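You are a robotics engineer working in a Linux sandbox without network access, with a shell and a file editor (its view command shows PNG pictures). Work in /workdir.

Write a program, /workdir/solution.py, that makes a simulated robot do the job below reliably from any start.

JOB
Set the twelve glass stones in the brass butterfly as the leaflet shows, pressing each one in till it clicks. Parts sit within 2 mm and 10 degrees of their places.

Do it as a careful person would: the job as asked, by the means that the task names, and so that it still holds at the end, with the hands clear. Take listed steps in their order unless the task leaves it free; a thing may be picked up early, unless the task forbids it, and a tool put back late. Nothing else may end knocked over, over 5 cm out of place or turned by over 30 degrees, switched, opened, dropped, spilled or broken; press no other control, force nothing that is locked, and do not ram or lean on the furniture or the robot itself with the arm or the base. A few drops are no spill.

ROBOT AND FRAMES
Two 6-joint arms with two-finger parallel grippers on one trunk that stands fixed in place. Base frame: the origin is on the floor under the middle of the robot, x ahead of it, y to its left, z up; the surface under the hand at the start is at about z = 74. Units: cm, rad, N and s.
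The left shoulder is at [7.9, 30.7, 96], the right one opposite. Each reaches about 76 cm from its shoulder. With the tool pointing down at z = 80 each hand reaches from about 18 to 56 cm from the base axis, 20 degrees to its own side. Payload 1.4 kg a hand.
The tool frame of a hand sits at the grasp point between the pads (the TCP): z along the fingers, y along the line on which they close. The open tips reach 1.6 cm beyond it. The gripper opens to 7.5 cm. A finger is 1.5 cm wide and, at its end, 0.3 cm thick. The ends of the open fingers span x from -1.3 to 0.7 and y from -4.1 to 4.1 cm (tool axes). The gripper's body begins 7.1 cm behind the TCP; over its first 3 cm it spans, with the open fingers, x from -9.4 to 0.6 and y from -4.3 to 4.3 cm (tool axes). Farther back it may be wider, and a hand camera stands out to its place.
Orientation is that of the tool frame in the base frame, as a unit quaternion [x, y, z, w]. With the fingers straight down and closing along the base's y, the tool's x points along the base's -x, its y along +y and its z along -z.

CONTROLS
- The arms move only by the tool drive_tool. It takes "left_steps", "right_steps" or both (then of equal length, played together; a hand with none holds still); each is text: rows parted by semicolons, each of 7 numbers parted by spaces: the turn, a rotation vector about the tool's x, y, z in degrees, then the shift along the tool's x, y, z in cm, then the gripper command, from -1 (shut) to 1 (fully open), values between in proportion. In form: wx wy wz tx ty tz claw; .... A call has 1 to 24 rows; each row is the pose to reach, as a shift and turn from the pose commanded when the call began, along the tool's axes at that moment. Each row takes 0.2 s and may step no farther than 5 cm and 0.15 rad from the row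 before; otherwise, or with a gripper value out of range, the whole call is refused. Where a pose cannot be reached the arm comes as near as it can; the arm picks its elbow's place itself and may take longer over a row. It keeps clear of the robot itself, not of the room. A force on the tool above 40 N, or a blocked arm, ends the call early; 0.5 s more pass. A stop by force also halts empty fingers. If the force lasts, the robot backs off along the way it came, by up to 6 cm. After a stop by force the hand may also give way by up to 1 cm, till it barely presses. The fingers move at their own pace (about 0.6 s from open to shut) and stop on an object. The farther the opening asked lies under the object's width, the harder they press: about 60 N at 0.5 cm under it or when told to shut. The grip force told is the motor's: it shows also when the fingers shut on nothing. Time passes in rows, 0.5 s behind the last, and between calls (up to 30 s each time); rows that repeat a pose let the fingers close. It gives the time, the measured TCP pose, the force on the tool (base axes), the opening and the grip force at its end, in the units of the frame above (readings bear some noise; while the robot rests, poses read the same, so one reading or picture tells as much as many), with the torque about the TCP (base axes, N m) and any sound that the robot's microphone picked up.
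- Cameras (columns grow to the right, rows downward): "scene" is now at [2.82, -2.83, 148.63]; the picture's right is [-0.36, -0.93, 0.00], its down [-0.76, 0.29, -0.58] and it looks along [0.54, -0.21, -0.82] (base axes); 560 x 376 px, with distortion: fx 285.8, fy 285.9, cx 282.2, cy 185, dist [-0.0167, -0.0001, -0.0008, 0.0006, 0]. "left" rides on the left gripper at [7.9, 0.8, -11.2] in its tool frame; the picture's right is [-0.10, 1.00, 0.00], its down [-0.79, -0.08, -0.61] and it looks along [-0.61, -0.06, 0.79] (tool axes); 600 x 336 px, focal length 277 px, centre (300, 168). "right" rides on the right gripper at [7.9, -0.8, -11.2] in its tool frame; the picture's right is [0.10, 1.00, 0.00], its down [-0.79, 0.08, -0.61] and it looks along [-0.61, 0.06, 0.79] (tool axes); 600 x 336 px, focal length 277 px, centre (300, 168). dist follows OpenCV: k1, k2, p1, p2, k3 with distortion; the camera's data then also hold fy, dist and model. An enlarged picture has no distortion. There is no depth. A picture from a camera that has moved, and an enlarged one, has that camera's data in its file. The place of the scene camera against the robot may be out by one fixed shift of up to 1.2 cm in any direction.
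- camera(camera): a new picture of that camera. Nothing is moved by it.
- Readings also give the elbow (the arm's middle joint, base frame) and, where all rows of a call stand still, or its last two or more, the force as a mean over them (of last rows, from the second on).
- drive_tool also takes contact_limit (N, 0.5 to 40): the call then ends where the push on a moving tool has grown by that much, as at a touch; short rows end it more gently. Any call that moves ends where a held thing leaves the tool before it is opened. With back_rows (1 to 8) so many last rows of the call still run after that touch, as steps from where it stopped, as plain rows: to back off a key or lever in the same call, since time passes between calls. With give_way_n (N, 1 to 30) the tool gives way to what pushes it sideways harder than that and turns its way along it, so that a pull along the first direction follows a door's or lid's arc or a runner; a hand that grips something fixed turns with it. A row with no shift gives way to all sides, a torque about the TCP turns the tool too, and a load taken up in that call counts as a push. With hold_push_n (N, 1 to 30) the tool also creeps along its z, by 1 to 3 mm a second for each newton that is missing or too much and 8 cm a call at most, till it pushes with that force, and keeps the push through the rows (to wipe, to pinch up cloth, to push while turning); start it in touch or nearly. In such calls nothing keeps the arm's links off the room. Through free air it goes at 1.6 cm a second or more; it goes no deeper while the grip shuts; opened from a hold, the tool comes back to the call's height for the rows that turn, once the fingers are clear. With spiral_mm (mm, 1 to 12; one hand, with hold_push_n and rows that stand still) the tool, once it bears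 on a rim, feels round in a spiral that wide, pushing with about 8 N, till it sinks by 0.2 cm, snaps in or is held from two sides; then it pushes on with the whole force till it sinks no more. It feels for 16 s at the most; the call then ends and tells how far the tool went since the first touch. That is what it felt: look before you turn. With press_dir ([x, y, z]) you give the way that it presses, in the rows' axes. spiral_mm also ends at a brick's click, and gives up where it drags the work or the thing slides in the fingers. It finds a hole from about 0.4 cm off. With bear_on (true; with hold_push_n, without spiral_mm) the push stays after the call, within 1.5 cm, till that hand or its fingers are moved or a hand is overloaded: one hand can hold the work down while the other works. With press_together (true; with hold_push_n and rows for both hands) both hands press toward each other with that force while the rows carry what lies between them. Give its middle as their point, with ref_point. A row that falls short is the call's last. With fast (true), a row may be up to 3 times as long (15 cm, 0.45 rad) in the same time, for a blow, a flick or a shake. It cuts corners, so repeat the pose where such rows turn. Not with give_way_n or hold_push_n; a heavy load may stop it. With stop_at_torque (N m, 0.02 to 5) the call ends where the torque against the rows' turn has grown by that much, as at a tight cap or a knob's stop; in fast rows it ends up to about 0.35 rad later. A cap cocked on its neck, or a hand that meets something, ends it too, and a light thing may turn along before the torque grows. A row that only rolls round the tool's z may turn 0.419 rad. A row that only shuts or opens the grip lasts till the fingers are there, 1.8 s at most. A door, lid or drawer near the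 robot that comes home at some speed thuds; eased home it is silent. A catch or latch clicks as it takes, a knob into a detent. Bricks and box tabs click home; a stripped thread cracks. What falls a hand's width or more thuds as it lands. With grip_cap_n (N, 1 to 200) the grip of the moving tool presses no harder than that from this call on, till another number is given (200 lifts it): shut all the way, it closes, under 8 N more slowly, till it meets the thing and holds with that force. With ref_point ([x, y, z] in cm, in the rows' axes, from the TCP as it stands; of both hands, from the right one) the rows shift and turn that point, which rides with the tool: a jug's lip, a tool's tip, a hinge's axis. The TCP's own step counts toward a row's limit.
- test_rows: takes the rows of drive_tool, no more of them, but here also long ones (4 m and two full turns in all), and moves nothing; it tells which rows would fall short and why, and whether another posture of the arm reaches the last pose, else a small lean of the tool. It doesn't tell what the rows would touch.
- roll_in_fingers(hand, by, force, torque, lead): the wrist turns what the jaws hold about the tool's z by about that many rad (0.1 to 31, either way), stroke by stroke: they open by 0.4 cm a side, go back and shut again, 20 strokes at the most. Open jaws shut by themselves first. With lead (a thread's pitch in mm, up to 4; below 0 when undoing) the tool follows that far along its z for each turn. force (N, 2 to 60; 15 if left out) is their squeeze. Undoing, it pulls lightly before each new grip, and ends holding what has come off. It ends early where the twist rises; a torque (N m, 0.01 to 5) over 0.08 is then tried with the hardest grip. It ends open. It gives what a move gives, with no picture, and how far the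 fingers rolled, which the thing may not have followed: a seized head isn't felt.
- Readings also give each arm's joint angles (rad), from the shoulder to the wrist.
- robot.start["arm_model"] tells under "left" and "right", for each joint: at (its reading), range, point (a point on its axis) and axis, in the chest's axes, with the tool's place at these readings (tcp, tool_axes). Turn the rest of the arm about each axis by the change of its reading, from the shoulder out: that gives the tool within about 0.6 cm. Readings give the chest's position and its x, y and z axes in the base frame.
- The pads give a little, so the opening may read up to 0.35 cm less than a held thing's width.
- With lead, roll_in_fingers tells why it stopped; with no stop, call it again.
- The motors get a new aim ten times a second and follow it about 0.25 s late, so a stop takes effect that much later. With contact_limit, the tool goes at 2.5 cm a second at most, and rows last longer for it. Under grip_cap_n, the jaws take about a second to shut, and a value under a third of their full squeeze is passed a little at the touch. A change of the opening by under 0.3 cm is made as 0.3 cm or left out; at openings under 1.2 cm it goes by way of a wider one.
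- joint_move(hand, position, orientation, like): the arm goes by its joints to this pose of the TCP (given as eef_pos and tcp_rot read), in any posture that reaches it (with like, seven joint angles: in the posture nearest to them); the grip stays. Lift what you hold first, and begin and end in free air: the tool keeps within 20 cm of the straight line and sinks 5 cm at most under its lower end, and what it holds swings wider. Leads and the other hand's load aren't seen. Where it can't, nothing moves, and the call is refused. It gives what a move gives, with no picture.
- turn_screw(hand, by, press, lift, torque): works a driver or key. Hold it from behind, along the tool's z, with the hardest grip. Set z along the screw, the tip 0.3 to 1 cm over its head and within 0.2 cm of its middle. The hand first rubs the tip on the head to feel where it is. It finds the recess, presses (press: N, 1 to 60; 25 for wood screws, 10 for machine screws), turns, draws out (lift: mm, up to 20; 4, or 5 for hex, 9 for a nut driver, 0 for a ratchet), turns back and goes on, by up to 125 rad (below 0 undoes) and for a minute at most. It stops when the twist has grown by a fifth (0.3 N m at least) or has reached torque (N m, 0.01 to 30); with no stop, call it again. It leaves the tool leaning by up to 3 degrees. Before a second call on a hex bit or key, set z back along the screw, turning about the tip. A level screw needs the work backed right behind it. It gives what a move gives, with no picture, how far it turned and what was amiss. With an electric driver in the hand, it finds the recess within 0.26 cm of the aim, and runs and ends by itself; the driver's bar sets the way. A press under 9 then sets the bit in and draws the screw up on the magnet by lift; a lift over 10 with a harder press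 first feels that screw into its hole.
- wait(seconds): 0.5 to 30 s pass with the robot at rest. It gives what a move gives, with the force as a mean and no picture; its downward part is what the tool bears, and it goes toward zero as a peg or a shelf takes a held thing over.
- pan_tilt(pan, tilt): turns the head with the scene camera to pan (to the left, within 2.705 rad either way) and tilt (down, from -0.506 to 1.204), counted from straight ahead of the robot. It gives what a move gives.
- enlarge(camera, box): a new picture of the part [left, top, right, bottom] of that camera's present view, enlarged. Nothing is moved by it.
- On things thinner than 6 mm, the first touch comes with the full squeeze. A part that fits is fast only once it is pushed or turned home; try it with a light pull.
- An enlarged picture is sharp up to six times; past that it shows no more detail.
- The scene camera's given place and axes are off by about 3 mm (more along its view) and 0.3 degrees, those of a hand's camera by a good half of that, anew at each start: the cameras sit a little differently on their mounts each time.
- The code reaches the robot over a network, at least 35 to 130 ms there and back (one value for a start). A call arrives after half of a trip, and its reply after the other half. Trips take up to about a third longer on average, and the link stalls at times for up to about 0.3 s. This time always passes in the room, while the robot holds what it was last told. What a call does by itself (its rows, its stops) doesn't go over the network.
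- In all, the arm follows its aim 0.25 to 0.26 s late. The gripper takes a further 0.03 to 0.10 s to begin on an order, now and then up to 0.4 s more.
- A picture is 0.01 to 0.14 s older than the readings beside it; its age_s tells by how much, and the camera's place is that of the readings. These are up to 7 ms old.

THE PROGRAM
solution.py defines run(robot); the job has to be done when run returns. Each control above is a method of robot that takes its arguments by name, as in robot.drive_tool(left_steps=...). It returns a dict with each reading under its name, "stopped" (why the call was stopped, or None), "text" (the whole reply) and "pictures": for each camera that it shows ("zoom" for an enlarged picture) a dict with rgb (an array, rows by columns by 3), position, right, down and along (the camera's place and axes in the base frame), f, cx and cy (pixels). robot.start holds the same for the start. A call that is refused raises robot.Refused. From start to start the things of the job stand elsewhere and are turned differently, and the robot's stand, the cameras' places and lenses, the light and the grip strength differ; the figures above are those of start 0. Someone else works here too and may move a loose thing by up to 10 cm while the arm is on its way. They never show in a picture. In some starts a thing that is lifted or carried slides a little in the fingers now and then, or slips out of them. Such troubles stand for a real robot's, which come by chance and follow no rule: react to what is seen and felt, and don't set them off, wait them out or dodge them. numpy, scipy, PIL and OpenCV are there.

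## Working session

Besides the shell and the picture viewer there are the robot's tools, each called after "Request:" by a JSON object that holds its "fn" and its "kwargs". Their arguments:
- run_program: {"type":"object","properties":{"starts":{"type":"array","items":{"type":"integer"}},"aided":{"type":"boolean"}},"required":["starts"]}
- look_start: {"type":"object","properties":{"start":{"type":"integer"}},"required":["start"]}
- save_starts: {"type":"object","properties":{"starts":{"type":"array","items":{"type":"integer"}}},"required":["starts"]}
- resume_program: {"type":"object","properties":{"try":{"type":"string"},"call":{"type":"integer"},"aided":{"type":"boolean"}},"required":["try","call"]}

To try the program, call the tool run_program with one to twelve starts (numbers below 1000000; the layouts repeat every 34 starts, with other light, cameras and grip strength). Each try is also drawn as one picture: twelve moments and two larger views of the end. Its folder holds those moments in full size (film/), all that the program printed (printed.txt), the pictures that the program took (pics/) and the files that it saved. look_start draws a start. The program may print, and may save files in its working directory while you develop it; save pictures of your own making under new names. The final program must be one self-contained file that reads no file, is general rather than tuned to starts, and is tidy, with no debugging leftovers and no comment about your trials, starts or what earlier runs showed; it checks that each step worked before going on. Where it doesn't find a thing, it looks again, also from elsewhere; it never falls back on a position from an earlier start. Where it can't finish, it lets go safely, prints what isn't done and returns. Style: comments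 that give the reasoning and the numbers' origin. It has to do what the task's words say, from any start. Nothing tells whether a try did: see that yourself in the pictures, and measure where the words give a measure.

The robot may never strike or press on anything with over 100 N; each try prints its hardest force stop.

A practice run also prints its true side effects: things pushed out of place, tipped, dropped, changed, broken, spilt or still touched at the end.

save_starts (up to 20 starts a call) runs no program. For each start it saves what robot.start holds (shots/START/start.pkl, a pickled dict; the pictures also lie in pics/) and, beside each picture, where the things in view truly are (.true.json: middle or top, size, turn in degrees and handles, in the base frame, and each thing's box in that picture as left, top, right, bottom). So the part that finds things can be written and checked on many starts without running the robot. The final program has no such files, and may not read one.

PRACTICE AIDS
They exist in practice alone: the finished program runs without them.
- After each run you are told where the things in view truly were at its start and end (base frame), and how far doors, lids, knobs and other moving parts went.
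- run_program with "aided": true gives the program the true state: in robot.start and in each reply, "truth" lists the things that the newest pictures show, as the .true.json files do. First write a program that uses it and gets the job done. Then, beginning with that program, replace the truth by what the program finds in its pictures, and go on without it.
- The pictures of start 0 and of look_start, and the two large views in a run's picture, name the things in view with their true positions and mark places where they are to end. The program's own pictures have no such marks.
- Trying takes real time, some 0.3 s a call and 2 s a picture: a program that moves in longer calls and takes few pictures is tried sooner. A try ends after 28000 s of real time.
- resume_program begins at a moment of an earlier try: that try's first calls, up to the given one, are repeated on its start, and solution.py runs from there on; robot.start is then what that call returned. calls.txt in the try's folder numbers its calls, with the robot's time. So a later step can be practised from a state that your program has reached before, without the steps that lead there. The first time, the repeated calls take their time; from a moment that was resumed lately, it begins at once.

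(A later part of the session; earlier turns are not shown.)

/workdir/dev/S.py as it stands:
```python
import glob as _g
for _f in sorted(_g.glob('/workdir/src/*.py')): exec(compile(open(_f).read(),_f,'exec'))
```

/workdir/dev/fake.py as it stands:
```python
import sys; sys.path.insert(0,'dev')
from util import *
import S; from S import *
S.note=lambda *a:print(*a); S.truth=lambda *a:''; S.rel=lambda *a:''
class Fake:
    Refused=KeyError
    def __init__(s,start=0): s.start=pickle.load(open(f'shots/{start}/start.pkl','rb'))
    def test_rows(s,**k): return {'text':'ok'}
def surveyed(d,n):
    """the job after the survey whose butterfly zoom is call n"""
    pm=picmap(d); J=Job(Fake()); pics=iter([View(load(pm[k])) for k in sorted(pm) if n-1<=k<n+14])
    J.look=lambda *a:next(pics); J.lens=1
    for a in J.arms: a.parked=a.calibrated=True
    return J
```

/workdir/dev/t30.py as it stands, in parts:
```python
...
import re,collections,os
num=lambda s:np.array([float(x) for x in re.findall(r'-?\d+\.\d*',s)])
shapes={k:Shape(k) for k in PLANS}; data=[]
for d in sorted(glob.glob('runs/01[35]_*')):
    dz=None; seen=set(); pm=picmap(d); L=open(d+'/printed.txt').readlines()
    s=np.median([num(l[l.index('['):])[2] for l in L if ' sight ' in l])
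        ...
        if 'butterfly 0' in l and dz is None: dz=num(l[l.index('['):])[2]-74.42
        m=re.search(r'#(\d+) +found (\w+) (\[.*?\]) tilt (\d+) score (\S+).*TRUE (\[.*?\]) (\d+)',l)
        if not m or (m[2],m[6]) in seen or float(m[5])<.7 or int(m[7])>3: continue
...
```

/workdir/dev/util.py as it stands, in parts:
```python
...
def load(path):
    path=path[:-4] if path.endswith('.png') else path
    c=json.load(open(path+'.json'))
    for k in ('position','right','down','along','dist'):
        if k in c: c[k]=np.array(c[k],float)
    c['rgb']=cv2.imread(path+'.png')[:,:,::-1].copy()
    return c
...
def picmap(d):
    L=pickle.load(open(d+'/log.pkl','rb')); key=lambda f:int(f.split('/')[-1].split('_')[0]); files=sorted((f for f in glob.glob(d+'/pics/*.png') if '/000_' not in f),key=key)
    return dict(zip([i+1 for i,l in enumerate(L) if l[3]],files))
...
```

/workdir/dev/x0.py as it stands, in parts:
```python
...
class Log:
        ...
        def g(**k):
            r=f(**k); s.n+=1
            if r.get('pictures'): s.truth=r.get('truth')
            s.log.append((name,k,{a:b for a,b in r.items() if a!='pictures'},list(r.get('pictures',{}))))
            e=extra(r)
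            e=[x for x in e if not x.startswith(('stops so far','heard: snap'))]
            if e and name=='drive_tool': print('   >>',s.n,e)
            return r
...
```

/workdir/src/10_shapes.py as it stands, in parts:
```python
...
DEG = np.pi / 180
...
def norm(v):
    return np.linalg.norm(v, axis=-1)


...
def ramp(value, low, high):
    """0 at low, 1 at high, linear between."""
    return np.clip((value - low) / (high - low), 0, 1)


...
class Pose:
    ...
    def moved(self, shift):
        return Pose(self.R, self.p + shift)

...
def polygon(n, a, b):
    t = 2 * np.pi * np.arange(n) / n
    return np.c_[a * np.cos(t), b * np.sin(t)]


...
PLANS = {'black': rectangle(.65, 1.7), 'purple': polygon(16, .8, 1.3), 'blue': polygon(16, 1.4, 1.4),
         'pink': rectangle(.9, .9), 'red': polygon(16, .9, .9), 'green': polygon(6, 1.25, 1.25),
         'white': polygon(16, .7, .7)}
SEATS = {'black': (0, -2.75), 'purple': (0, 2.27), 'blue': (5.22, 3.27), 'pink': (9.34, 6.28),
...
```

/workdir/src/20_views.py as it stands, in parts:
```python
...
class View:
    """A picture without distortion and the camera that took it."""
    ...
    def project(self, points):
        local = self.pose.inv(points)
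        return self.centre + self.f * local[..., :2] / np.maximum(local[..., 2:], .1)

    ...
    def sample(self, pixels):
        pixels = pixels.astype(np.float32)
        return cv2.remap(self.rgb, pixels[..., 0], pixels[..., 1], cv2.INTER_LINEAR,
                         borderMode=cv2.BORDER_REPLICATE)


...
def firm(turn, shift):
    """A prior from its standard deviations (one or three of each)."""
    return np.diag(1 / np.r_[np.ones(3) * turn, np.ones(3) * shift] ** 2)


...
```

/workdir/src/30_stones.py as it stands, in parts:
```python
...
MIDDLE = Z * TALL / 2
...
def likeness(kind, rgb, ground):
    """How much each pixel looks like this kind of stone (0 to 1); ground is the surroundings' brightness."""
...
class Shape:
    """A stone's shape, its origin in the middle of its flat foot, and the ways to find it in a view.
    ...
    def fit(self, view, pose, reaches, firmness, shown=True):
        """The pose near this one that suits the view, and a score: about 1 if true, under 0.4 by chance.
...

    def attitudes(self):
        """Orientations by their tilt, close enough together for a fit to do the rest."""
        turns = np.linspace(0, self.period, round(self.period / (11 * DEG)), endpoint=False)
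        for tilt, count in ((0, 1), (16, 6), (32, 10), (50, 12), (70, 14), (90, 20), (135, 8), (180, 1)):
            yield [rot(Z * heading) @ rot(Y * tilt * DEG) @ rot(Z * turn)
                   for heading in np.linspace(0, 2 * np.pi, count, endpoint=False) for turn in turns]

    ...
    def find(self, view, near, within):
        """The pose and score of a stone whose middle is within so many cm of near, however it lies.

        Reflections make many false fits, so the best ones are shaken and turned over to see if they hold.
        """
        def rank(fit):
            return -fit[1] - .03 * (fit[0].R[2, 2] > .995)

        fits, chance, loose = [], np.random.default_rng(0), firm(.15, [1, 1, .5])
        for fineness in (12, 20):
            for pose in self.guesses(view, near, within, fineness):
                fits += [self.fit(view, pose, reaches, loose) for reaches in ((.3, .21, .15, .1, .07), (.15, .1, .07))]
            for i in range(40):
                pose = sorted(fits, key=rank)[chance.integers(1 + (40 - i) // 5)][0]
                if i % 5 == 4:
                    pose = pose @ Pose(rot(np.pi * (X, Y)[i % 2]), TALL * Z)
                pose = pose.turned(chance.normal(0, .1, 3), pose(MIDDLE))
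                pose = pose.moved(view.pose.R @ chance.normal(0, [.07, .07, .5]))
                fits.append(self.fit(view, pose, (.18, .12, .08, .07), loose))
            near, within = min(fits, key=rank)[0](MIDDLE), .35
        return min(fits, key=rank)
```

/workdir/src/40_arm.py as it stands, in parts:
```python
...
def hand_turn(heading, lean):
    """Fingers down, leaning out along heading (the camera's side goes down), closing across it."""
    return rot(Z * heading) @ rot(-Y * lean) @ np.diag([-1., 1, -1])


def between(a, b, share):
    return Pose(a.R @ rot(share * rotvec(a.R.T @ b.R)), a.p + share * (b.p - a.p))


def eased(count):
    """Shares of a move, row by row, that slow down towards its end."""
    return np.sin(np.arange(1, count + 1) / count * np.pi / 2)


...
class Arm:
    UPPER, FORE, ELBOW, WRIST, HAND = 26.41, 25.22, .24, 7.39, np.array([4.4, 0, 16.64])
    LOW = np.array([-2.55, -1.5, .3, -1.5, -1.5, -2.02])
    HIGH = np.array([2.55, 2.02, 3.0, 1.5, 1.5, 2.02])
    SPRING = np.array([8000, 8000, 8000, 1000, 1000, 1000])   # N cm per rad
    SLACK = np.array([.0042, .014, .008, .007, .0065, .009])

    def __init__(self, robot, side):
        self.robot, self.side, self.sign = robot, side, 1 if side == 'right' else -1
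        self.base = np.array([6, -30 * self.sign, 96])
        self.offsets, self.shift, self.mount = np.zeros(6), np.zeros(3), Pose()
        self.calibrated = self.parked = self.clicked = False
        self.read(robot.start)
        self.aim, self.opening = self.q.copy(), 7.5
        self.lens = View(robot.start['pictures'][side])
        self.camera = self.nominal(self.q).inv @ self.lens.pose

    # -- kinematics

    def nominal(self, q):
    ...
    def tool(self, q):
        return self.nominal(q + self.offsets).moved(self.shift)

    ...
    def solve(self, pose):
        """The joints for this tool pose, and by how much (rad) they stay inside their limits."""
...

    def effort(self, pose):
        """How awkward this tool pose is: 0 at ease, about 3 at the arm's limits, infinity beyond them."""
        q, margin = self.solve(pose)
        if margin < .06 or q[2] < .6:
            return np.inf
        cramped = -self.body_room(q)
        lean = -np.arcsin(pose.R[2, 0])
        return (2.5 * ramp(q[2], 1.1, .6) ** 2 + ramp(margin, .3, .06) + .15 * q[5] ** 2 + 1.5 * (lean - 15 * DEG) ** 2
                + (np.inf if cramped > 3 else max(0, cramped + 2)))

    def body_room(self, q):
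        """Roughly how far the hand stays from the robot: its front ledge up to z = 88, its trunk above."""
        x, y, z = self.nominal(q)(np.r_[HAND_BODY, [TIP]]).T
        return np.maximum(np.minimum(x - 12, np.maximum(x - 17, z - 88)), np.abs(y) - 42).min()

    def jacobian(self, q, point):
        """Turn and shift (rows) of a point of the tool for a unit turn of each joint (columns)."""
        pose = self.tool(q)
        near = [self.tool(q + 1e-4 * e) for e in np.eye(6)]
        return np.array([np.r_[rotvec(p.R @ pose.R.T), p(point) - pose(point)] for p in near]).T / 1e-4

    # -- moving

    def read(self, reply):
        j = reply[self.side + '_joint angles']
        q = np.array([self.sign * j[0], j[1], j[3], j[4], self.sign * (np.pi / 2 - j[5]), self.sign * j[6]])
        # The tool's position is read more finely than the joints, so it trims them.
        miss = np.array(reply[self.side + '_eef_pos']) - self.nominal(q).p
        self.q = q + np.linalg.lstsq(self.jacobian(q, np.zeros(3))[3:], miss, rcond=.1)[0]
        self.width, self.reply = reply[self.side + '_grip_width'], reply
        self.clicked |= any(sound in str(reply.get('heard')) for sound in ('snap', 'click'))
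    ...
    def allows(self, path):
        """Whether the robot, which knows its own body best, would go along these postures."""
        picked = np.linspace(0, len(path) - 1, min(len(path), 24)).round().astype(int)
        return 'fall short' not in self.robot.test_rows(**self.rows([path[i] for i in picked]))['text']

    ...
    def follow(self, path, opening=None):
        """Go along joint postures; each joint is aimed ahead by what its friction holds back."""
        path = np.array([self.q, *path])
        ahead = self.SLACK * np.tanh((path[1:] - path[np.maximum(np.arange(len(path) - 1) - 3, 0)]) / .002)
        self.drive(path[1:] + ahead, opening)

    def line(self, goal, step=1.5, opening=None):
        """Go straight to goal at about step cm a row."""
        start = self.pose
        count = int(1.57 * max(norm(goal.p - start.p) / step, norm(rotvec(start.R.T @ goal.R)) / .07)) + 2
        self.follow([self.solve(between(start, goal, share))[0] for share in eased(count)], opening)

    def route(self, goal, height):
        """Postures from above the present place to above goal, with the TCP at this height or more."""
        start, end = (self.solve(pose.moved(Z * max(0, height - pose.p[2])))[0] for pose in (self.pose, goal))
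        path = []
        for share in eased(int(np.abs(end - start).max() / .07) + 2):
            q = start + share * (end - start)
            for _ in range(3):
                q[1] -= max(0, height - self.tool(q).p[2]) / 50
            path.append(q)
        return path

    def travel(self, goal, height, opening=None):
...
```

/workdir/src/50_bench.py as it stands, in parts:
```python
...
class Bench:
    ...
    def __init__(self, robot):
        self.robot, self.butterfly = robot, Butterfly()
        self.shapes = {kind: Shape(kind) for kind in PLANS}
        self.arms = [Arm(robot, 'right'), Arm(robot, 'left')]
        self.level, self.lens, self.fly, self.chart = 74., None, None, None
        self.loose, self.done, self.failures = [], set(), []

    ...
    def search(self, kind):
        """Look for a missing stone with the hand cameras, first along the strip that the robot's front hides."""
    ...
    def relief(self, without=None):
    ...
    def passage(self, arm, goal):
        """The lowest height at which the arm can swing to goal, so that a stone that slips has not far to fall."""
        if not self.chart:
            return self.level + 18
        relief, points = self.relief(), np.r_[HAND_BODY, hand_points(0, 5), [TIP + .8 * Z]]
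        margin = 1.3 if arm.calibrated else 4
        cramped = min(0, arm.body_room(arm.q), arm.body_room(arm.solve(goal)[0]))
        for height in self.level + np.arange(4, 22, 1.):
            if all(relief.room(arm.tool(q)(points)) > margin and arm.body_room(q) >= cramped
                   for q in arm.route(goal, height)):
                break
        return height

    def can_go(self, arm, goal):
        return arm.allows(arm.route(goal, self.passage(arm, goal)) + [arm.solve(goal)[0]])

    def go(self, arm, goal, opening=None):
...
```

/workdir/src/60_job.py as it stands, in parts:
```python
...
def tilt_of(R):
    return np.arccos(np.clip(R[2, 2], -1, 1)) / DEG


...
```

Request:
{"fn": "run_program", "kwargs": {"starts": [3,37], "aided": true}}

```text
start 3: the program ran to its end; ended at 100 s after 705 calls; force stops 0; side effects: none; picture: runs/016_start3/film.png
truly, at the start (base frame, cm): brass butterfly middle [46.0, -6.2, 74.3], turned 178.0 degrees; oval purple stone middle [21.4, 1.5, 75.5], turned 34.0 degrees; long black stone middle [47.6, -12.9, 74.6], turned 2.0 degrees; large round blue stone middle [30.4, 13.7, 74.7], turned -49.0 degrees; large round blue stone middle [23.2, -17.0, 75.5], turned -75.0 degrees; square pink stone middle [50.2, -11.6, 75.3], turned -27.0 degrees; square pink stone middle [38.8, -2.2, 75.0], turned -58.0 degrees; medium round red stone middle [33.7, -19.6, 74.7], turned 81.0 degrees; medium round red stone middle [36.2, -15.3, 75.0], turned 85.0 degrees; six-sided green stone middle [47.3, 6.7, 74.7], turned -64.0 degrees; small round white stone middle [37.8, 5.7, 74.7], turned -164.0 degrees; small round white stone middle [47.8, -24.5, 74.7], turned 154.0 degrees; daisy figure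 middle [34.7, 22.5, 77.1], turned -90.0 degrees; cream candle middle [40.7, 22.5, 77.9], turned -90.0 degrees; brass candle holder middle [28.7, 22.5, 75.6], turned -90.0 degrees; fir figure middle [34.7, 27.8, 77.5], turned -90.0 degrees
truly, at the end (base frame, cm): brass butterfly middle [46.0, -6.2, 74.3], turned 178.0 degrees; oval purple stone middle [21.4, 1.5, 75.5], turned 34.0 degrees; long black stone middle [47.6, -12.9, 74.6], turned 2.0 degrees; large round blue stone middle [30.4, 13.7, 74.7], turned -49.0 degrees; large round blue stone middle [23.2, -17.0, 75.5], turned -75.0 degrees; square pink stone middle [50.2, -11.6, 75.3], turned -27.0 degrees; square pink stone middle [38.8, -2.2, 75.0], turned -58.0 degrees; medium round red stone middle [33.7, -19.6, 74.7], turned 81.0 degrees; medium round red stone middle [36.2, -15.3, 75.0], turned 85.0 degrees; six-sided green stone middle [47.3, 6.7, 74.7], turned -64.0 degrees; small round white stone middle [37.8, 5.7, 74.7], turned -164.0 degrees; small round white stone middle [47.8, -24.5, 74.7], turned 154.0 degrees; bracelet box middle [34.7, -39.5, 74.9], turned -4.0 degrees; beige bead board middle [24.3, -11.4, 74.4], turned -92.0 degrees; brass candle holder middle [28.7, 38.4, 75.6], turned -90.0 degrees; daisy centre plate middle [37.7, 56.0, 75.0], turned -90.0 degrees
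truly, parts that move: pink mailer left outer wall turns from 90 (shut) to 0 (open) degrees: -0 at the start, -0 to -0 on the way, -0 at the end; pink mailer left wall top turns from 90 (shut) to 0 (open) degrees: -0 at the start, -0 to -0 on the way, -0 at the end; pink mailer left inner wall turns from 90 (shut) to 0 (open) degrees: -0 at the start, -0 to -0 on the way, -0 at the end; pink mailer front wall turns from 90 (shut) to 0 (open) degrees: 0 at the start, 0 to 0 on the way, 0 at the end
700

start 37: the program ran to its end; ended at 60 s after 705 calls; force stops 0; side effects: none; picture: runs/016_start37/film.png
truly, at the start (base frame, cm): brass butterfly middle [46.0, -6.2, 74.3], turned 178.0 degrees; oval purple stone middle [21.4, 1.5, 75.5], turned 34.0 degrees; long black stone middle [47.6, -12.9, 74.6], turned 2.0 degrees; large round blue stone middle [30.4, 13.7, 74.7], turned -49.0 degrees; large round blue stone middle [23.2, -17.0, 75.5], turned -75.0 degrees; square pink stone middle [50.2, -11.6, 75.3], turned -27.0 degrees; square pink stone middle [38.8, -2.2, 75.0], turned -58.0 degrees; medium round red stone middle [33.7, -19.6, 74.7], turned 81.0 degrees; medium round red stone middle [36.2, -15.3, 75.0], turned 85.0 degrees; six-sided green stone middle [47.3, 6.7, 74.7], turned -64.0 degrees; small round white stone middle [37.8, 5.7, 74.7], turned -164.0 degrees; small round white stone middle [47.8, -24.5, 74.7], turned 154.0 degrees; daisy figure middle [34.7, 22.5, 77.1], turned -90.0 degrees; beige bead board middle [24.3, -11.4, 74.4], turned -92.0 degrees; cream candle middle [40.7, 22.5, 77.9], turned -90.0 degrees; brass candle holder middle [28.7, 22.5, 75.6], turned -90.0 degrees
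truly, at the end (base frame, cm): brass butterfly middle [46.0, -6.2, 74.3], turned 178.0 degrees; oval purple stone middle [21.4, 1.5, 75.5], turned 34.0 degrees; long black stone middle [47.6, -12.9, 74.6], turned 2.0 degrees; large round blue stone middle [30.4, 13.7, 74.7], turned -49.0 degrees; large round blue stone middle [23.2, -17.0, 75.5], turned -75.0 degrees; square pink stone middle [50.2, -11.6, 75.3], turned -27.0 degrees; square pink stone middle [38.8, -2.2, 75.0], turned -58.0 degrees; medium round red stone middle [33.7, -19.6, 74.7], turned 81.0 degrees; medium round red stone middle [36.2, -15.3, 75.0], turned 85.0 degrees; six-sided green stone middle [47.3, 6.7, 74.7], turned -64.0 degrees; small round white stone middle [37.8, 5.7, 74.7], turned -164.0 degrees; small round white stone middle [47.8, -24.5, 74.7], turned 154.0 degrees; bracelet box middle [34.7, -39.5, 74.9], turned -4.0 degrees; beige bead board middle [24.3, -11.4, 74.4], turned -92.0 degrees; brass candle holder middle [28.7, 38.4, 75.6], turned -90.0 degrees; daisy centre plate middle [37.7, 56.0, 75.0], turned -90.0 degrees
truly, parts that move: pink mailer left inner wall turns from 90 (shut) to 0 (open) degrees: -0 at the start, -0 to -0 on the way, -0 at the end; pink mailer front wall turns from 90 (shut) to 0 (open) degrees: 0 at the start, 0 to 0 on the way, 0 at the end
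700
```

```bash
cd /workdir; cat > dev/t32.py <<'E'
from fake import *
import re,collections
D=[]; why=collections.Counter()
for f in glob.glob('runs/016_*/body2.pkl'):
    for h,lean,y,z,xs,t in pickle.load(open(f,'rb')):
        m=re.search(r'short: row ([\d, ]+)\(row (\d+): ([^;]*); short by ([\d.]+) cm and ([\d.]+)',t)
        if not m: D.append((h,lean,y,z,xs[-1],0)); why['ok']+=1; continue
        rows=[int(r) for r in m[1].split(',')]; k=int(m[2])-5; why[m[3],k>0]+=1
        if k>0 and 'body' in m[3]: D.append((h,lean,y,z,min(xs[k-1],xs[k]+float(m[4])),1))
print(why); D=np.array(D); pickle.dump(D,open('dev/body2.pkl','wb'))
for y in (-20.5,20.5):
    E=D[(D[:,2]==y)&(D[:,3]==76)]; E=E[np.argsort(E[:,4])][:28]
    print(y); print(np.c_[E[:,:2]/DEG,E[:,4:]].round(1).tolist())
E
python3 dev/t32.py
```

```text
Counter({("the arm would meet the robot's body", True): 1193, 'ok': 121, ("the arm would meet the robot's body", False): 75, ("the arm can't take that pose from this posture", False): 5, ('joint 6 at its end (1 is at the shoulder)', False): 4, ('joint 4 at its end (1 is at the shoulder)', False): 1, ('the arm would meet the other arm', True): 1})
-20.5
[[-2.0, -34.3, 14.9, 1.0], [6.2, -36.9, 15.1, 1.0], [-5.4, -27.7, 15.7, 1.0], [17.6, -34.4, 15.9, 1.0], [16.5, -33.0, 16.0, 1.0], [8.4, -26.1, 16.0, 1.0], [15.0, -29.6, 16.0, 1.0], [18.7, -35.6, 16.0, 1.0], [23.0, -32.6, 16.5, 1.0], [-23.5, -27.1, 16.8, 1.0], [29.5, -32.4, 16.8, 1.0], [4.1, -9.4, 16.8, 1.0], [24.7, -23.7, 17.1, 1.0], [20.1, -14.8, 17.3, 1.0], [19.8, -14.9, 17.3, 1.0], [26.7, -23.8, 17.3, 1.0], [32.5, -27.5, 17.4, 1.0], [18.1, -11.7, 17.4, 1.0], [33.8, -27.2, 17.5, 1.0], [23.1, -16.2, 17.5, 1.0], [39.9, -34.9, 17.5, 1.0], [-16.8, -9.3, 17.6, 1.0], [-39.6, -27.0, 17.6, 1.0], [-17.0, -6.8, 17.6, 1.0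], [-12.7, -3.2, 17.6, 1.0], [-30.9, -16.7, 17.6, 1.0], [43.5, -27.6, 18.0, 1.0], [47.0, -34.0, 18.0, 1.0]]
20.5
[[-20.5, -32.1, 16.5, 1.0], [-24.3, -33.1, 16.6, 1.0], [-12.5, -15.2, 17.1, 1.0], [-40.3, -37.9, 17.4, 1.0], [-22.1, -18.6, 17.4, 1.0], [-35.9, -23.1, 17.6, 1.0], [-15.5, -7.7, 17.6, 1.0], [-34.9, -17.6, 18.1, 1.0], [-40.1, -20.4, 18.2, 1.0], [-29.9, -8.0, 18.4, 1.0], [-39.5, -12.9, 18.6, 1.0], [-24.0, -1.4, 19.0, 1.0], [-37.8, -3.7, 19.1, 1.0], [121.5, 51.0, 20.5, 1.0], [90.7, 51.1, 20.7, 1.0], [85.4, 32.6, 20.8, 1.0], [101.4, 45.8, 20.8, 1.0], [98.8, 46.3, 20.8, 1.0], [87.7, 18.5, 20.8, 1.0], [96.2, 39.2, 20.8, 1.0], [110.2, 50.0, 20.8, 1.0], [85.3, 52.8, 21.1, 1.0], [81.0, 30.2, 21.2, 1.0], [72.4, 15.2, 21.2, 1.0], [78.5, 14.9, 21.2, 1.0], [101.0, 36.7, 21.3, 1.0], [104.8, 39.9, 21.3, 1.0], [110.9, 40.9, 21.4, 1.0]]
```

```bash
cd /workdir; cat > dev/t33.py <<'E'
from fake import *
D=pickle.load(open('dev/body2.pkl','rb')); D=D[D[:,5]==1]
R=np.array([hand_turn(h,l) for h,l in D[:,:2]]); p=D[:,[4,2,3]]
def gaps(x):
    x0,z1=x[:2]; s=x[2:].reshape(-1,4); s=np.r_[s,s[1:]*[1,-1,1,1]]
    P=np.einsum('nij,kj->nki',R,s[:,:3])+p[:,None]
    a,b=P[...,0]-x0,P[...,2]-z1
    return np.hypot(np.maximum(a,0),np.maximum(b,0))+np.minimum(np.maximum(a,b),0)-s[:,3]
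best=None; rng=np.random.default_rng(0)
for k in range(12):
    x=np.r_[14,86,np.array([(7.9,-.8,-11.2,3),(0,2,1,1),(-4.4,4,-8.5,2),(-6,0,-12,3),(-4.4,0,-17,4)]).ravel()]+rng.normal(0,.8,22)*(k>0)
    r=least_squares(lambda x:gaps(x).min(1),x,loss='soft_l1',f_scale=.2)
    if best is None or r.cost<best.cost: best=r
x=best.x; g=gaps(x); print(x[:2].round(1)); print(x[2:].reshape(-1,4).round(1)); m=g.min(1)
print(np.percentile(m,[0,1,5,25,50,75,95,99,100]).round(2)); print(np.bincount(g.argmin(1)))
for i in np.argsort(-np.abs(m))[:25]: print((D[i,:2]/DEG).round(0),p[i].round(1),m[i].round(1),g[i].argmin())
E
python3 dev/t33.py
```

```text
[14.4 85.8]
[[  9.1  -0.9 -12.7   2.9]
 [ -1.5   0.6  -0.2   4.2]
 [ -9.    3.6  -6.    2.6]
 [ -0.2   3.1  -5.3   3.2]
 [ -4.7   0.  -16.9   4.2]]
[-8.26 -2.55 -1.28 -0.17  0.    0.17  0.86  4.24  9.17]
[344 158 243 213   5  80  21 129]
[ 4. 43.] [ 21.2 -20.6  95.6] 9.2 1
[-146.  -13.] [ 16.  -46.5  76.3] -8.3 6
[-29.  30.] [ 21.1 -31.1  94.8] 8.2 5
[26. 38.] [ 22.4 -40.3  76. ] -7.9 0
[11. 46.] [13.6 20.5 95.5] 6.7 1
[-155.    5.] [ 17.1 -47.6  76. ] -5.6 2
[44. 21.] [ 20.8 -20.5  91.5] 5.3 1
[45. 30.] [ 20.2 -13.9  91.9] 5.2 1
[56. 53.] [ 20.8 -20.5  93.5] 5.1 0
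[15. 49.] [ 26.8 -20.5  91.8] 4.7 0
[-68.  -3.] [ 14.3 -24.1  94.4] 4.6 5
[13. 44.] [ 26.1 -20.5  90.3] 4.4 0
[29. 10.] [ 19.8 -20.5  91.2] 4.4 1
[-18. -22.] [ 13.9 -25.9  94.7] 4.3 5
[-79.  -1.] [ 14.  -20.5  94.1] 4.3 5
[40. 31.] [ 18.  -32.8  92.2] 4.2 1
[-70.  25.] [ 13.5 -36.5  93.3] 4.1 5
[-150.  -25.] [ 24.  -43.8  76. ] -4.1 6
[124.  -3.] [ 14.  -24.4  93.8] 3.9 1
[152. -33.] [ 14.4 -10.   94.4] 3.8 1
[-16.  29.] [12.8 -3.  92.6] 3.5 1
[-17. -33.] [ 14.  -45.9  76. ] -3.5 5
[52. 31.] [ 22.  -36.6  76. ] -3.3 0
[ 8. 54.] [29.6 20.5 76. ] -3.0 0
[ 8. 53.] [29.7 20.5 76. ] -2.9 0
```

```bash
cd /workdir; cat > dev/t33.py <<'E'
from fake import *
D=pickle.load(open('dev/body2.pkl','rb')); D=D[(D[:,5]==1)&(D[:,3]<88)&(D[:,2]>-34)]; print(len(D))
R=np.array([hand_turn(h,l) for h,l in D[:,:2]]); p=D[:,[4,2,3]]
def box(a,b): return np.hypot(np.maximum(a,0),np.maximum(b,0))+np.minimum(np.maximum(a,b),0)
def gaps(x):
    x0,z1,z0,x1=x[:4]; s=x[4:].reshape(-1,4); s=np.r_[s,s[1:]*[1,-1,1,1]]
    P=np.einsum('nij,kj->nki',R,s[:,:3])+p[:,None]
    return np.minimum(box(P[...,0]-x0,np.maximum(P[...,2]-z1,z0-P[...,2])),box(P[...,0]-x1,P[...,2]-z1))-s[:,3]
best=None; rng=np.random.default_rng(0)
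for k in range(16):
    x=np.r_[15,86,80,12,np.array([(7.9,-.8,-11.2,3),(0,2,0,1),(-8,4,-8.5,2),(0,4,-8.5,2),(-4.4,0,-17,4)]).ravel()]+rng.normal(0,.8,24)*(k>0)
    r=least_squares(lambda x:gaps(x).min(1),x,loss='soft_l1',f_scale=.2)
    if best is None or r.cost<best.cost: best=r
x=best.x; g=gaps(x); print(x[:4].round(1)); print(x[4:].reshape(-1,4).round(1)); m=g.min(1)
print(np.percentile(m,[0,1,5,25,50,75,95,99,100]).round(2)); print(np.bincount(g.argmin(1)))
for i in np.argsort(-np.abs(m))[:12]: print((D[i,:2]/DEG).round(0),p[i].round(1),m[i].round(1),g[i].argmin())
E
python3 dev/t33.py
```

```text
1031
[14.9 85.  79.7 12.1]
[[  8.8  -0.9 -12.1   2.9]
 [ -0.3   1.6   0.2   2.9]
 [ -7.8   1.9  -6.3   4.1]
 [ -0.3   3.   -4.8   2.9]
 [ -3.9   0.  -14.8   5. ]]
[-0.97 -0.53 -0.36 -0.13 -0.    0.13  0.35  0.84  2.58]
[301  86 245 213  18  49   5 113   1]
[22.  6.] [ 21.3 -20.5  82.3] 2.6 3
[ 9. 21.] [ 23.9 -27.4  82.2] 2.4 0
[34. 42.] [ 21.5 -28.7  86.6] 1.7 0
[ 3. 25.] [ 23.1 -20.5  82.1] 1.4 0
[22. 30.] [ 22.1 -32.4  83.3] 1.4 0
[55. 17.] [ 19.5 -16.2  87.4] 1.3 1
[142.  -6.] [ 20.4 -20.5  84.9] 1.3 2
[155.  25.] [20.  20.5 82.1] 1.2 1
[154.  29.] [19.9 20.5 81.4] 1.0 1
[123.  30.] [ 20.7 -21.2  80.2] 1.0 2
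[158.   4.] [ 23.8 -14.   80.9] -1.0 2
[178.  -3.] [26.3 20.5 76. ] -0.8 2
```

```bash
cd /workdir; cat > dev/t34.py <<'E'
from fake import *
D=pickle.load(open('dev/body2.pkl','rb')); F=D[D[:,5]==0]; D=D[(D[:,5]==1)]
s=np.array([[8.8,-.9,-12.1,2.9],[-.3,1.6,.2,2.9],[-7.8,1.9,-6.3,4.1],[-.3,3,-4.8,2.9],[-3.9,0,-14.8,5]]); s=np.r_[s,s[1:]*[1,-1,1,1]]
def pts(D): return np.einsum('nij,kj->nki',np.array([hand_turn(h,l) for h,l in D[:,:2]]),s[:,:3])+D[:,[4,2,3]][:,None]
P=pts(D)
def box(*a): a=np.array(a); return norm(np.moveaxis(np.maximum(a,0),0,-1))+np.minimum(a.max(0),0)
def gaps(x,P):
    a,y,z=np.moveaxis(P,-1,0); side=np.abs(y)-x[0]
    return np.stack([box(a-14.9,np.maximum(z-85,79.7-z),side),box(a-12.1,z-85,side),np.hypot(a-x[1],np.abs(y)-30)-x[2],box(a-x[3],np.abs(y)-x[4])],-1)-s[:,3,None]
r=least_squares(lambda x:gaps(x,P).min((1,2)),[38,6,8,8,15],loss='soft_l1',f_scale=.3); x=r.x; g=gaps(x,P); m=g.min((1,2)); print(x.round(1))
print(np.percentile(m,[0,1,5,25,50,75,95,99,100]).round(2)); print(np.bincount(g.min(1).argmin(1))); print(np.percentile(gaps(x,pts(F)).min((1,2)),[0,5,25,50]))
for i in np.argsort(-np.abs(m))[:24]: print((D[i,:2]/DEG).round(0),D[i,[4,2,3]].round(1),m[i].round(1),np.unravel_index(g[i].argmin(),g[i].shape))
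E
python3 dev/t34.py
```

```text
[ 42.3   2.5   7.  -36.2  24.7]
[-3.32 -0.93 -0.41 -0.12  0.02  0.16  0.46  1.25  6.21]
[1116   10   67]
[-5.985 -1.925  0.095  1.102]
[152. -33.] [ 14.4 -10.   94.4] 6.2 (np.int64(1), np.int64(0))
[-16.  29.] [12.8 -3.  92.6] 4.7 (np.int64(1), np.int64(0))
[106.  15.] [12.3 20.5 88.1] -3.3 (np.int64(2), np.int64(2))
[36. -4.] [ 14.3 -20.5  91.2] -2.7 (np.int64(0), np.int64(2))
[162. -36.] [14.  -0.7 90.8] 2.3 (np.int64(2), np.int64(0))
[-29.  30.] [ 21.1 -31.1  94.8] -2.1 (np.int64(0), np.int64(2))
[-37. -17.] [ 14.7 -32.9  92.7] -2.1 (np.int64(0), np.int64(2))
[-70.  25.] [ 13.5 -36.5  93.3] -2.0 (np.int64(0), np.int64(2))
[ 9. 22.] [ 18.3 -19.9  83.9] -1.9 (np.int64(0), np.int64(2))
[64. 30.] [ 18.  -26.3  90.4] 1.8 (np.int64(4), np.int64(2))
[-65. -20.] [ 13.9 -20.5  91.5] 1.6 (np.int64(7), np.int64(2))
[-57. -10.] [ 12.7 -19.6  91.3] 1.5 (np.int64(7), np.int64(2))
[119.   7.] [ 17.4 -27.5  90.4] 1.5 (np.int64(2), np.int64(2))
[-53.   2.] [ 16.9 -35.   90.9] -1.5 (np.int64(0), np.int64(2))
[ 28. -24.] [ 12.8 -24.9  92.1] -1.4 (np.int64(0), np.int64(2))
[40. 31.] [ 18.  -32.8  92.2] 1.4 (np.int64(4), np.int64(2))
[ 4. 43.] [ 21.2 -20.6  95.6] -1.4 (np.int64(0), np.int64(2))
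[97. 34.] [ 14.4 -20.5  90.4] 1.4 (np.int64(4), np.int64(2))
[15. 49.] [ 26.8 -20.5  91.8] 1.3 (np.int64(0), np.int64(2))
[-111.  -35.] [ 23.  -37.5  76. ] 1.3 (np.int64(7), np.int64(0))
[55. 17.] [ 19.5 -16.2  87.4] 1.3 (np.int64(1), np.int64(0))
[142.  -6.] [ 20.4 -20.5  84.9] 1.2 (np.int64(2), np.int64(0))
[-52.  -1.] [ 20.1 -37.2  84. ] 1.2 (np.int64(5), np.int64(0))
[22. 30.] [ 22.1 -32.4  83.3] 1.2 (np.int64(0), np.int64(2))
```

```bash
cd /workdir; python3 - <<'E'
def sub(f,a,b):
    s=open(f).read(); assert s.count(a)==1,(f,a,s.count(a)); open(f,'w').write(s.replace(a,b))
def cut(f,a,b,new):
    s=open(f).read(); i=s.index(a); j=s.index(b,i) if b else len(s); open(f,'w').write(s[:i]+new+s[j:])
f='src/40_arm.py'
cut(f,"    def effort(","    def jacobian(",'''    def effort(self, pose):
        """How awkward this tool pose is: 0 at ease, about 3 at the arm's limits, infinity beyond them.

        An elbow bent by less than 0.6 rad neither follows its aim nor gives way along the arm.
        """
        q, margin = self.solve(pose)
        if margin < .06 or q[2] < .6:
            return np.inf
        room, lean = self.body_room(q), -np.arcsin(pose.R[2, 0])
        return (2.5 * ramp(q[2], 1.1, .6) ** 2 + ramp(margin, .3, .06) + .15 * q[5] ** 2 + 1.5 * (lean - 15 * DEG) ** 2
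                + (np.inf if room < self.ROOM else 3 * ramp(room, 2.5, self.ROOM) ** 2))

    def body_room(self, q):
        """How far the hand stays from the robot: the beam across its front, the panel under it, three columns."""
        x, y, z = self.nominal(q)(self.BALLS[:, :3] * [1, self.sign, 1]).T
        boxes = np.array([[x - 14.9, np.abs(y) - 42.3, np.abs(z - 82.3) - 2.7], [x - 12.1, np.abs(y) - 42.3, z - 85]])
        boxes = np.linalg.norm(np.maximum(boxes, 0), axis=1) + np.minimum(boxes.max(1), 0)
        columns = [np.hypot(x - 2.5, y - middle) - 7.5 for middle in (-30, 0, 30)]
        return (np.r_[boxes, columns] - self.BALLS[:, 3]).min()

    def off_body(self, pose):
        """The pose, moved forward as far as the robot's body asks."""
        for _ in range(12):
            lack = self.ROOM - self.body_room(self.solve(pose)[0])
            if lack <= 0:
                break
            pose = pose.moved(X * (lack + .2))
        return pose

''')
sub(f,"""    SLACK = np.array([.0042, .014, .008, .007, .0065, .009])
""","""    SLACK = np.array([.0042, .014, .008, .007, .0065, .009])
    # The right hand as balls (middle, radius), fitted with the body to what test_rows allows: good to ROOM cm.
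    BALLS = np.array([(8.8, -.9, -12.1, 2.9), (-3.9, 0, -14.8, 5)]
                     + [(x, side * y, z, radius) for side in (-1, 1)
                        for x, y, z, radius in ((-.3, 1.6, .2, 2.9), (-7.8, 1.9, -6.3, 4.1), (-.3, 3, -4.8, 2.9))])
    ROOM = .6
""")
sub(f,"self.follow([self.solve(between(start, goal, share))[0] for share in eased(count)], opening)","self.follow([self.solve(self.off_body(between(start, goal, share)))[0] for share in eased(count)], opening)")
sub(f,"""        start, end = (self.solve(pose.moved(Z * max(0, height - pose.p[2])))[0] for pose in (self.pose, goal))
""","""        start, end = (self.solve(self.off_body(pose.moved(Z * max(0, height - pose.p[2]))))[0]
                      for pose in (self.pose, goal))
""")
sub(f,"""            path.append(q)
        return path
""","""            path.append(q if self.body_room(q) > self.ROOM else self.solve(self.off_body(self.tool(q)))[0])
        return path
""")
f='src/50_bench.py'
sub(f,"""        cramped = min(0, arm.body_room(arm.q), arm.body_room(arm.solve(goal)[0]))
""","")
sub(f,"""            if all(relief.room(arm.tool(q)(points)) > margin and arm.body_room(q) >= cramped
                   for q in arm.route(goal, height)):
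""","""            if all(relief.room(arm.tool(q)(points)) > margin for q in arm.route(goal, height)):
""")
sub(f,"""        return arm.allows(arm.route(goal, self.passage(arm, goal)) + [arm.solve(goal)[0]])
""","""        path = arm.route(goal, self.passage(arm, goal))
        descent = [arm.off_body(between(arm.tool(path[-1]), goal, share)) for share in (.25, .5, .75, 1)]
        return arm.allows(path + [arm.solve(pose)[0] for pose in descent])
""")
sub(f,"self.loose, self.done, self.failures = [], set(), []","self.loose, self.done = [], set()")
f='src/10_shapes.py'
sub(f,"'white': polygon(16, .7, .7)","'white': polygon(16, .712, .712)")
f='src/30_stones.py'
sub(f,"""    def attitudes(self):
""","""    def colour(self, view, pose):
        \"\"\"How much of the stone's inner part, lying like this, has the stone's colour.\"\"\"
        pixels = view.project(pose(self.points * .8 + MIDDLE * .2))
        return likeness(self.kind, view.sample(pixels[None]), view.ground).mean()

    def rated(self, view, fit):
        \"\"\"A fit with its score lowered where it takes in the ground beside the stone.\"\"\"
        return fit[0], fit[1] * ramp(self.colour(view, fit[0]), 0, .9)

    def refit(self, view, pose):
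        \"\"\"The pose and score in a new view, whose place may be some millimetres out against the last one's.\"\"\"
        shifts = np.random.default_rng(0).normal(0, .2, (12, 3))
        fits = [self.fit(view, pose, (.4, .3, .2, .12, .08, .06), firm(.08, .5))]
        fits += [self.fit(view, pose.moved(shift), (.2, .12, .08, .06), firm(.04, .3)) for shift in shifts]
        return max((self.rated(view, fit) for fit in fits), key=lambda fit: fit[1] + .1 * (fit[0] is fits[0][0]))

    def attitudes(self):
""")
sub(f,"""                fits += [self.fit(view, pose, reaches, loose) for reaches in ((.3, .21, .15, .1, .07), (.15, .1, .07))]
""","""                fits += [self.rated(view, self.fit(view, pose, reaches, loose))
                         for reaches in ((.3, .21, .15, .1, .07), (.15, .1, .07))]
""")
sub(f,"fits.append(self.fit(view, pose, (.18, .12, .08, .07), loose))","fits.append(self.rated(view, self.fit(view, pose, (.18, .12, .08, .07), loose)))")
E
cat > dev/t35.py <<'E'
from fake import *
import re,collections,os,sys
num=lambda s:np.array([float(x) for x in re.findall(r'-?\d+\.\d*',s)])
shapes={k:Shape(k) for k in PLANS}
for d in sys.argv[2:]:
    pm=picmap(d); cnt=collections.Counter()
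    for l in open(d+'/printed.txt'):
        m=re.search(r'#(\d+) +found (\w+) (\[.*?\]) tilt (\d+) score (\S+).*TRUE (\[.*?\]) (\d+)',l)
        if not m or not re.search(sys.argv[1],l): continue
        cnt[m[2],m[6]]+=1
        if cnt[m[2],m[6]]>9: continue
        v=View(load(pm[int(m[1])])); sh=shapes[m[2]]
        T,sc=sh.find(v,num(m[6]),1.8); print(d[5:],m[1],m[2],'was',m[4],m[5],'now %.0f %.2f col %.2f'%(tilt_of(T.R),sc,sh.colour(v,T)),'true',m[7],flush=True)
E
python3 dev/t35.py 'black' runs/015_start27 runs/015_start3 runs/015_start0 runs/015_start9 & python3 dev/t35.py 'white|pink|purple' runs/015_start9 runs/015_start3 > /tmp/o2; wait; cat /tmp/o2
```

```text
015_start27 51 black was 176 0.76 now 178 0.76 col 1.00 true 180
015_start27 56 black was 40 0.80 now 32 0.54 col 0.67 true 180
015_start27 61 black was 50 0.61 now 38 0.54 col 0.91 true 180
015_start27 66 black was 6 0.73 now 7 0.77 col 1.00 true 180
015_start27 86 black was 178 0.79 now 178 0.79 col 1.00 true 180
015_start27 90 black was 31 0.59 now 32 0.46 col 0.70 true 180
015_start27 95 black was 177 0.85 now 176 0.85 col 1.00 true 180
015_start27 100 black was 30 0.61 now 79 0.46 col 0.76 true 180
015_start27 120 black was 176 0.77 now 176 0.77 col 1.00 true 180
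015_start27 2987 black was 0 0.77 now 1 0.77 col 0.97 true 180
015_start27 2991 black was 87 0.48 now 89 0.54 col 1.00 true 180
015_start27 2997 black was 179 0.83 now 180 0.83 col 0.96 true 180
015_start27 3002 black was 172 0.74 now 88 0.39 col 0.73 true 180
015_start27 3024 black was 0 0.78 now 1 0.78 col 0.98 true 180
015_start27 3028 black was 88 0.56 now 89 0.51 col 1.00 true 180
015_start27 3034 black was 173 0.64 now 133 0.36 col 0.84 true 180
015_start27 3056 black was 1 0.76 now 1 0.77 col 0.96 true 180
015_start27 3060 black was 87 0.52 now 88 0.54 col 1.00 true 180
015_start3 31 black was 89 0.65 now 90 0.58 col 0.80 true 90
015_start3 35 black was 89 0.59 now 90 0.71 col 0.90 true 90
015_start3 55 black was 1 1.07 now 3 1.07 col 0.93 true 0
015_start0 131 black was 1 0.77 now 2 0.61 col 0.71 true 0
015_start0 135 black was 1 0.64 now 1 0.64 col 0.90 true 0
015_start9 29 black was 6 0.98 now 6 0.99 col 0.88 true 7
015_start9 83 purple was 1 1.16 now 6 1.16 col 0.92 true 0
015_start9 168 pink was 0 1.06 now 5 0.77 col 0.66 true 0
015_start9 195 pink was 1 1.15 now 5 1.15 col 0.91 true 0
015_start9 220 pink was 1 0.96 now 5 0.96 col 0.96 true 0
015_start9 437 white was 0 1.22 now 6 1.22 col 1.00 true 0
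015_start9 472 white was 1 1.16 now 5 1.17 col 0.94 true 0
015_start9 515 white was 81 1.03 now 78 1.04 col 0.89 true 80
015_start9 538 white was 1 1.12 now 6 1.11 col 1.00 true 0
015_start9 571 white was 1 1.18 now 6 1.19 col 1.00 true 0
015_start3 90 purple was 10 1.00 now 9 1.02 col 1.00 true 0
015_start3 122 pink was 17 0.84 now 18 0.80 col 0.87 true 17
015_start3 126 pink was 17 0.67 now 42 0.57 col 0.87 true 17
015_start3 198 pink was 0 1.03 now 2 0.85 col 0.75 true 0
015_start3 251 pink was 3 0.77 now 5 0.72 col 0.85 true 0
015_start3 1391 white was 0 1.21 now 3 1.22 col 1.00 true 0
015_start3 1420 white was 0 1.21 now 2 1.22 col 0.99 true 0
```

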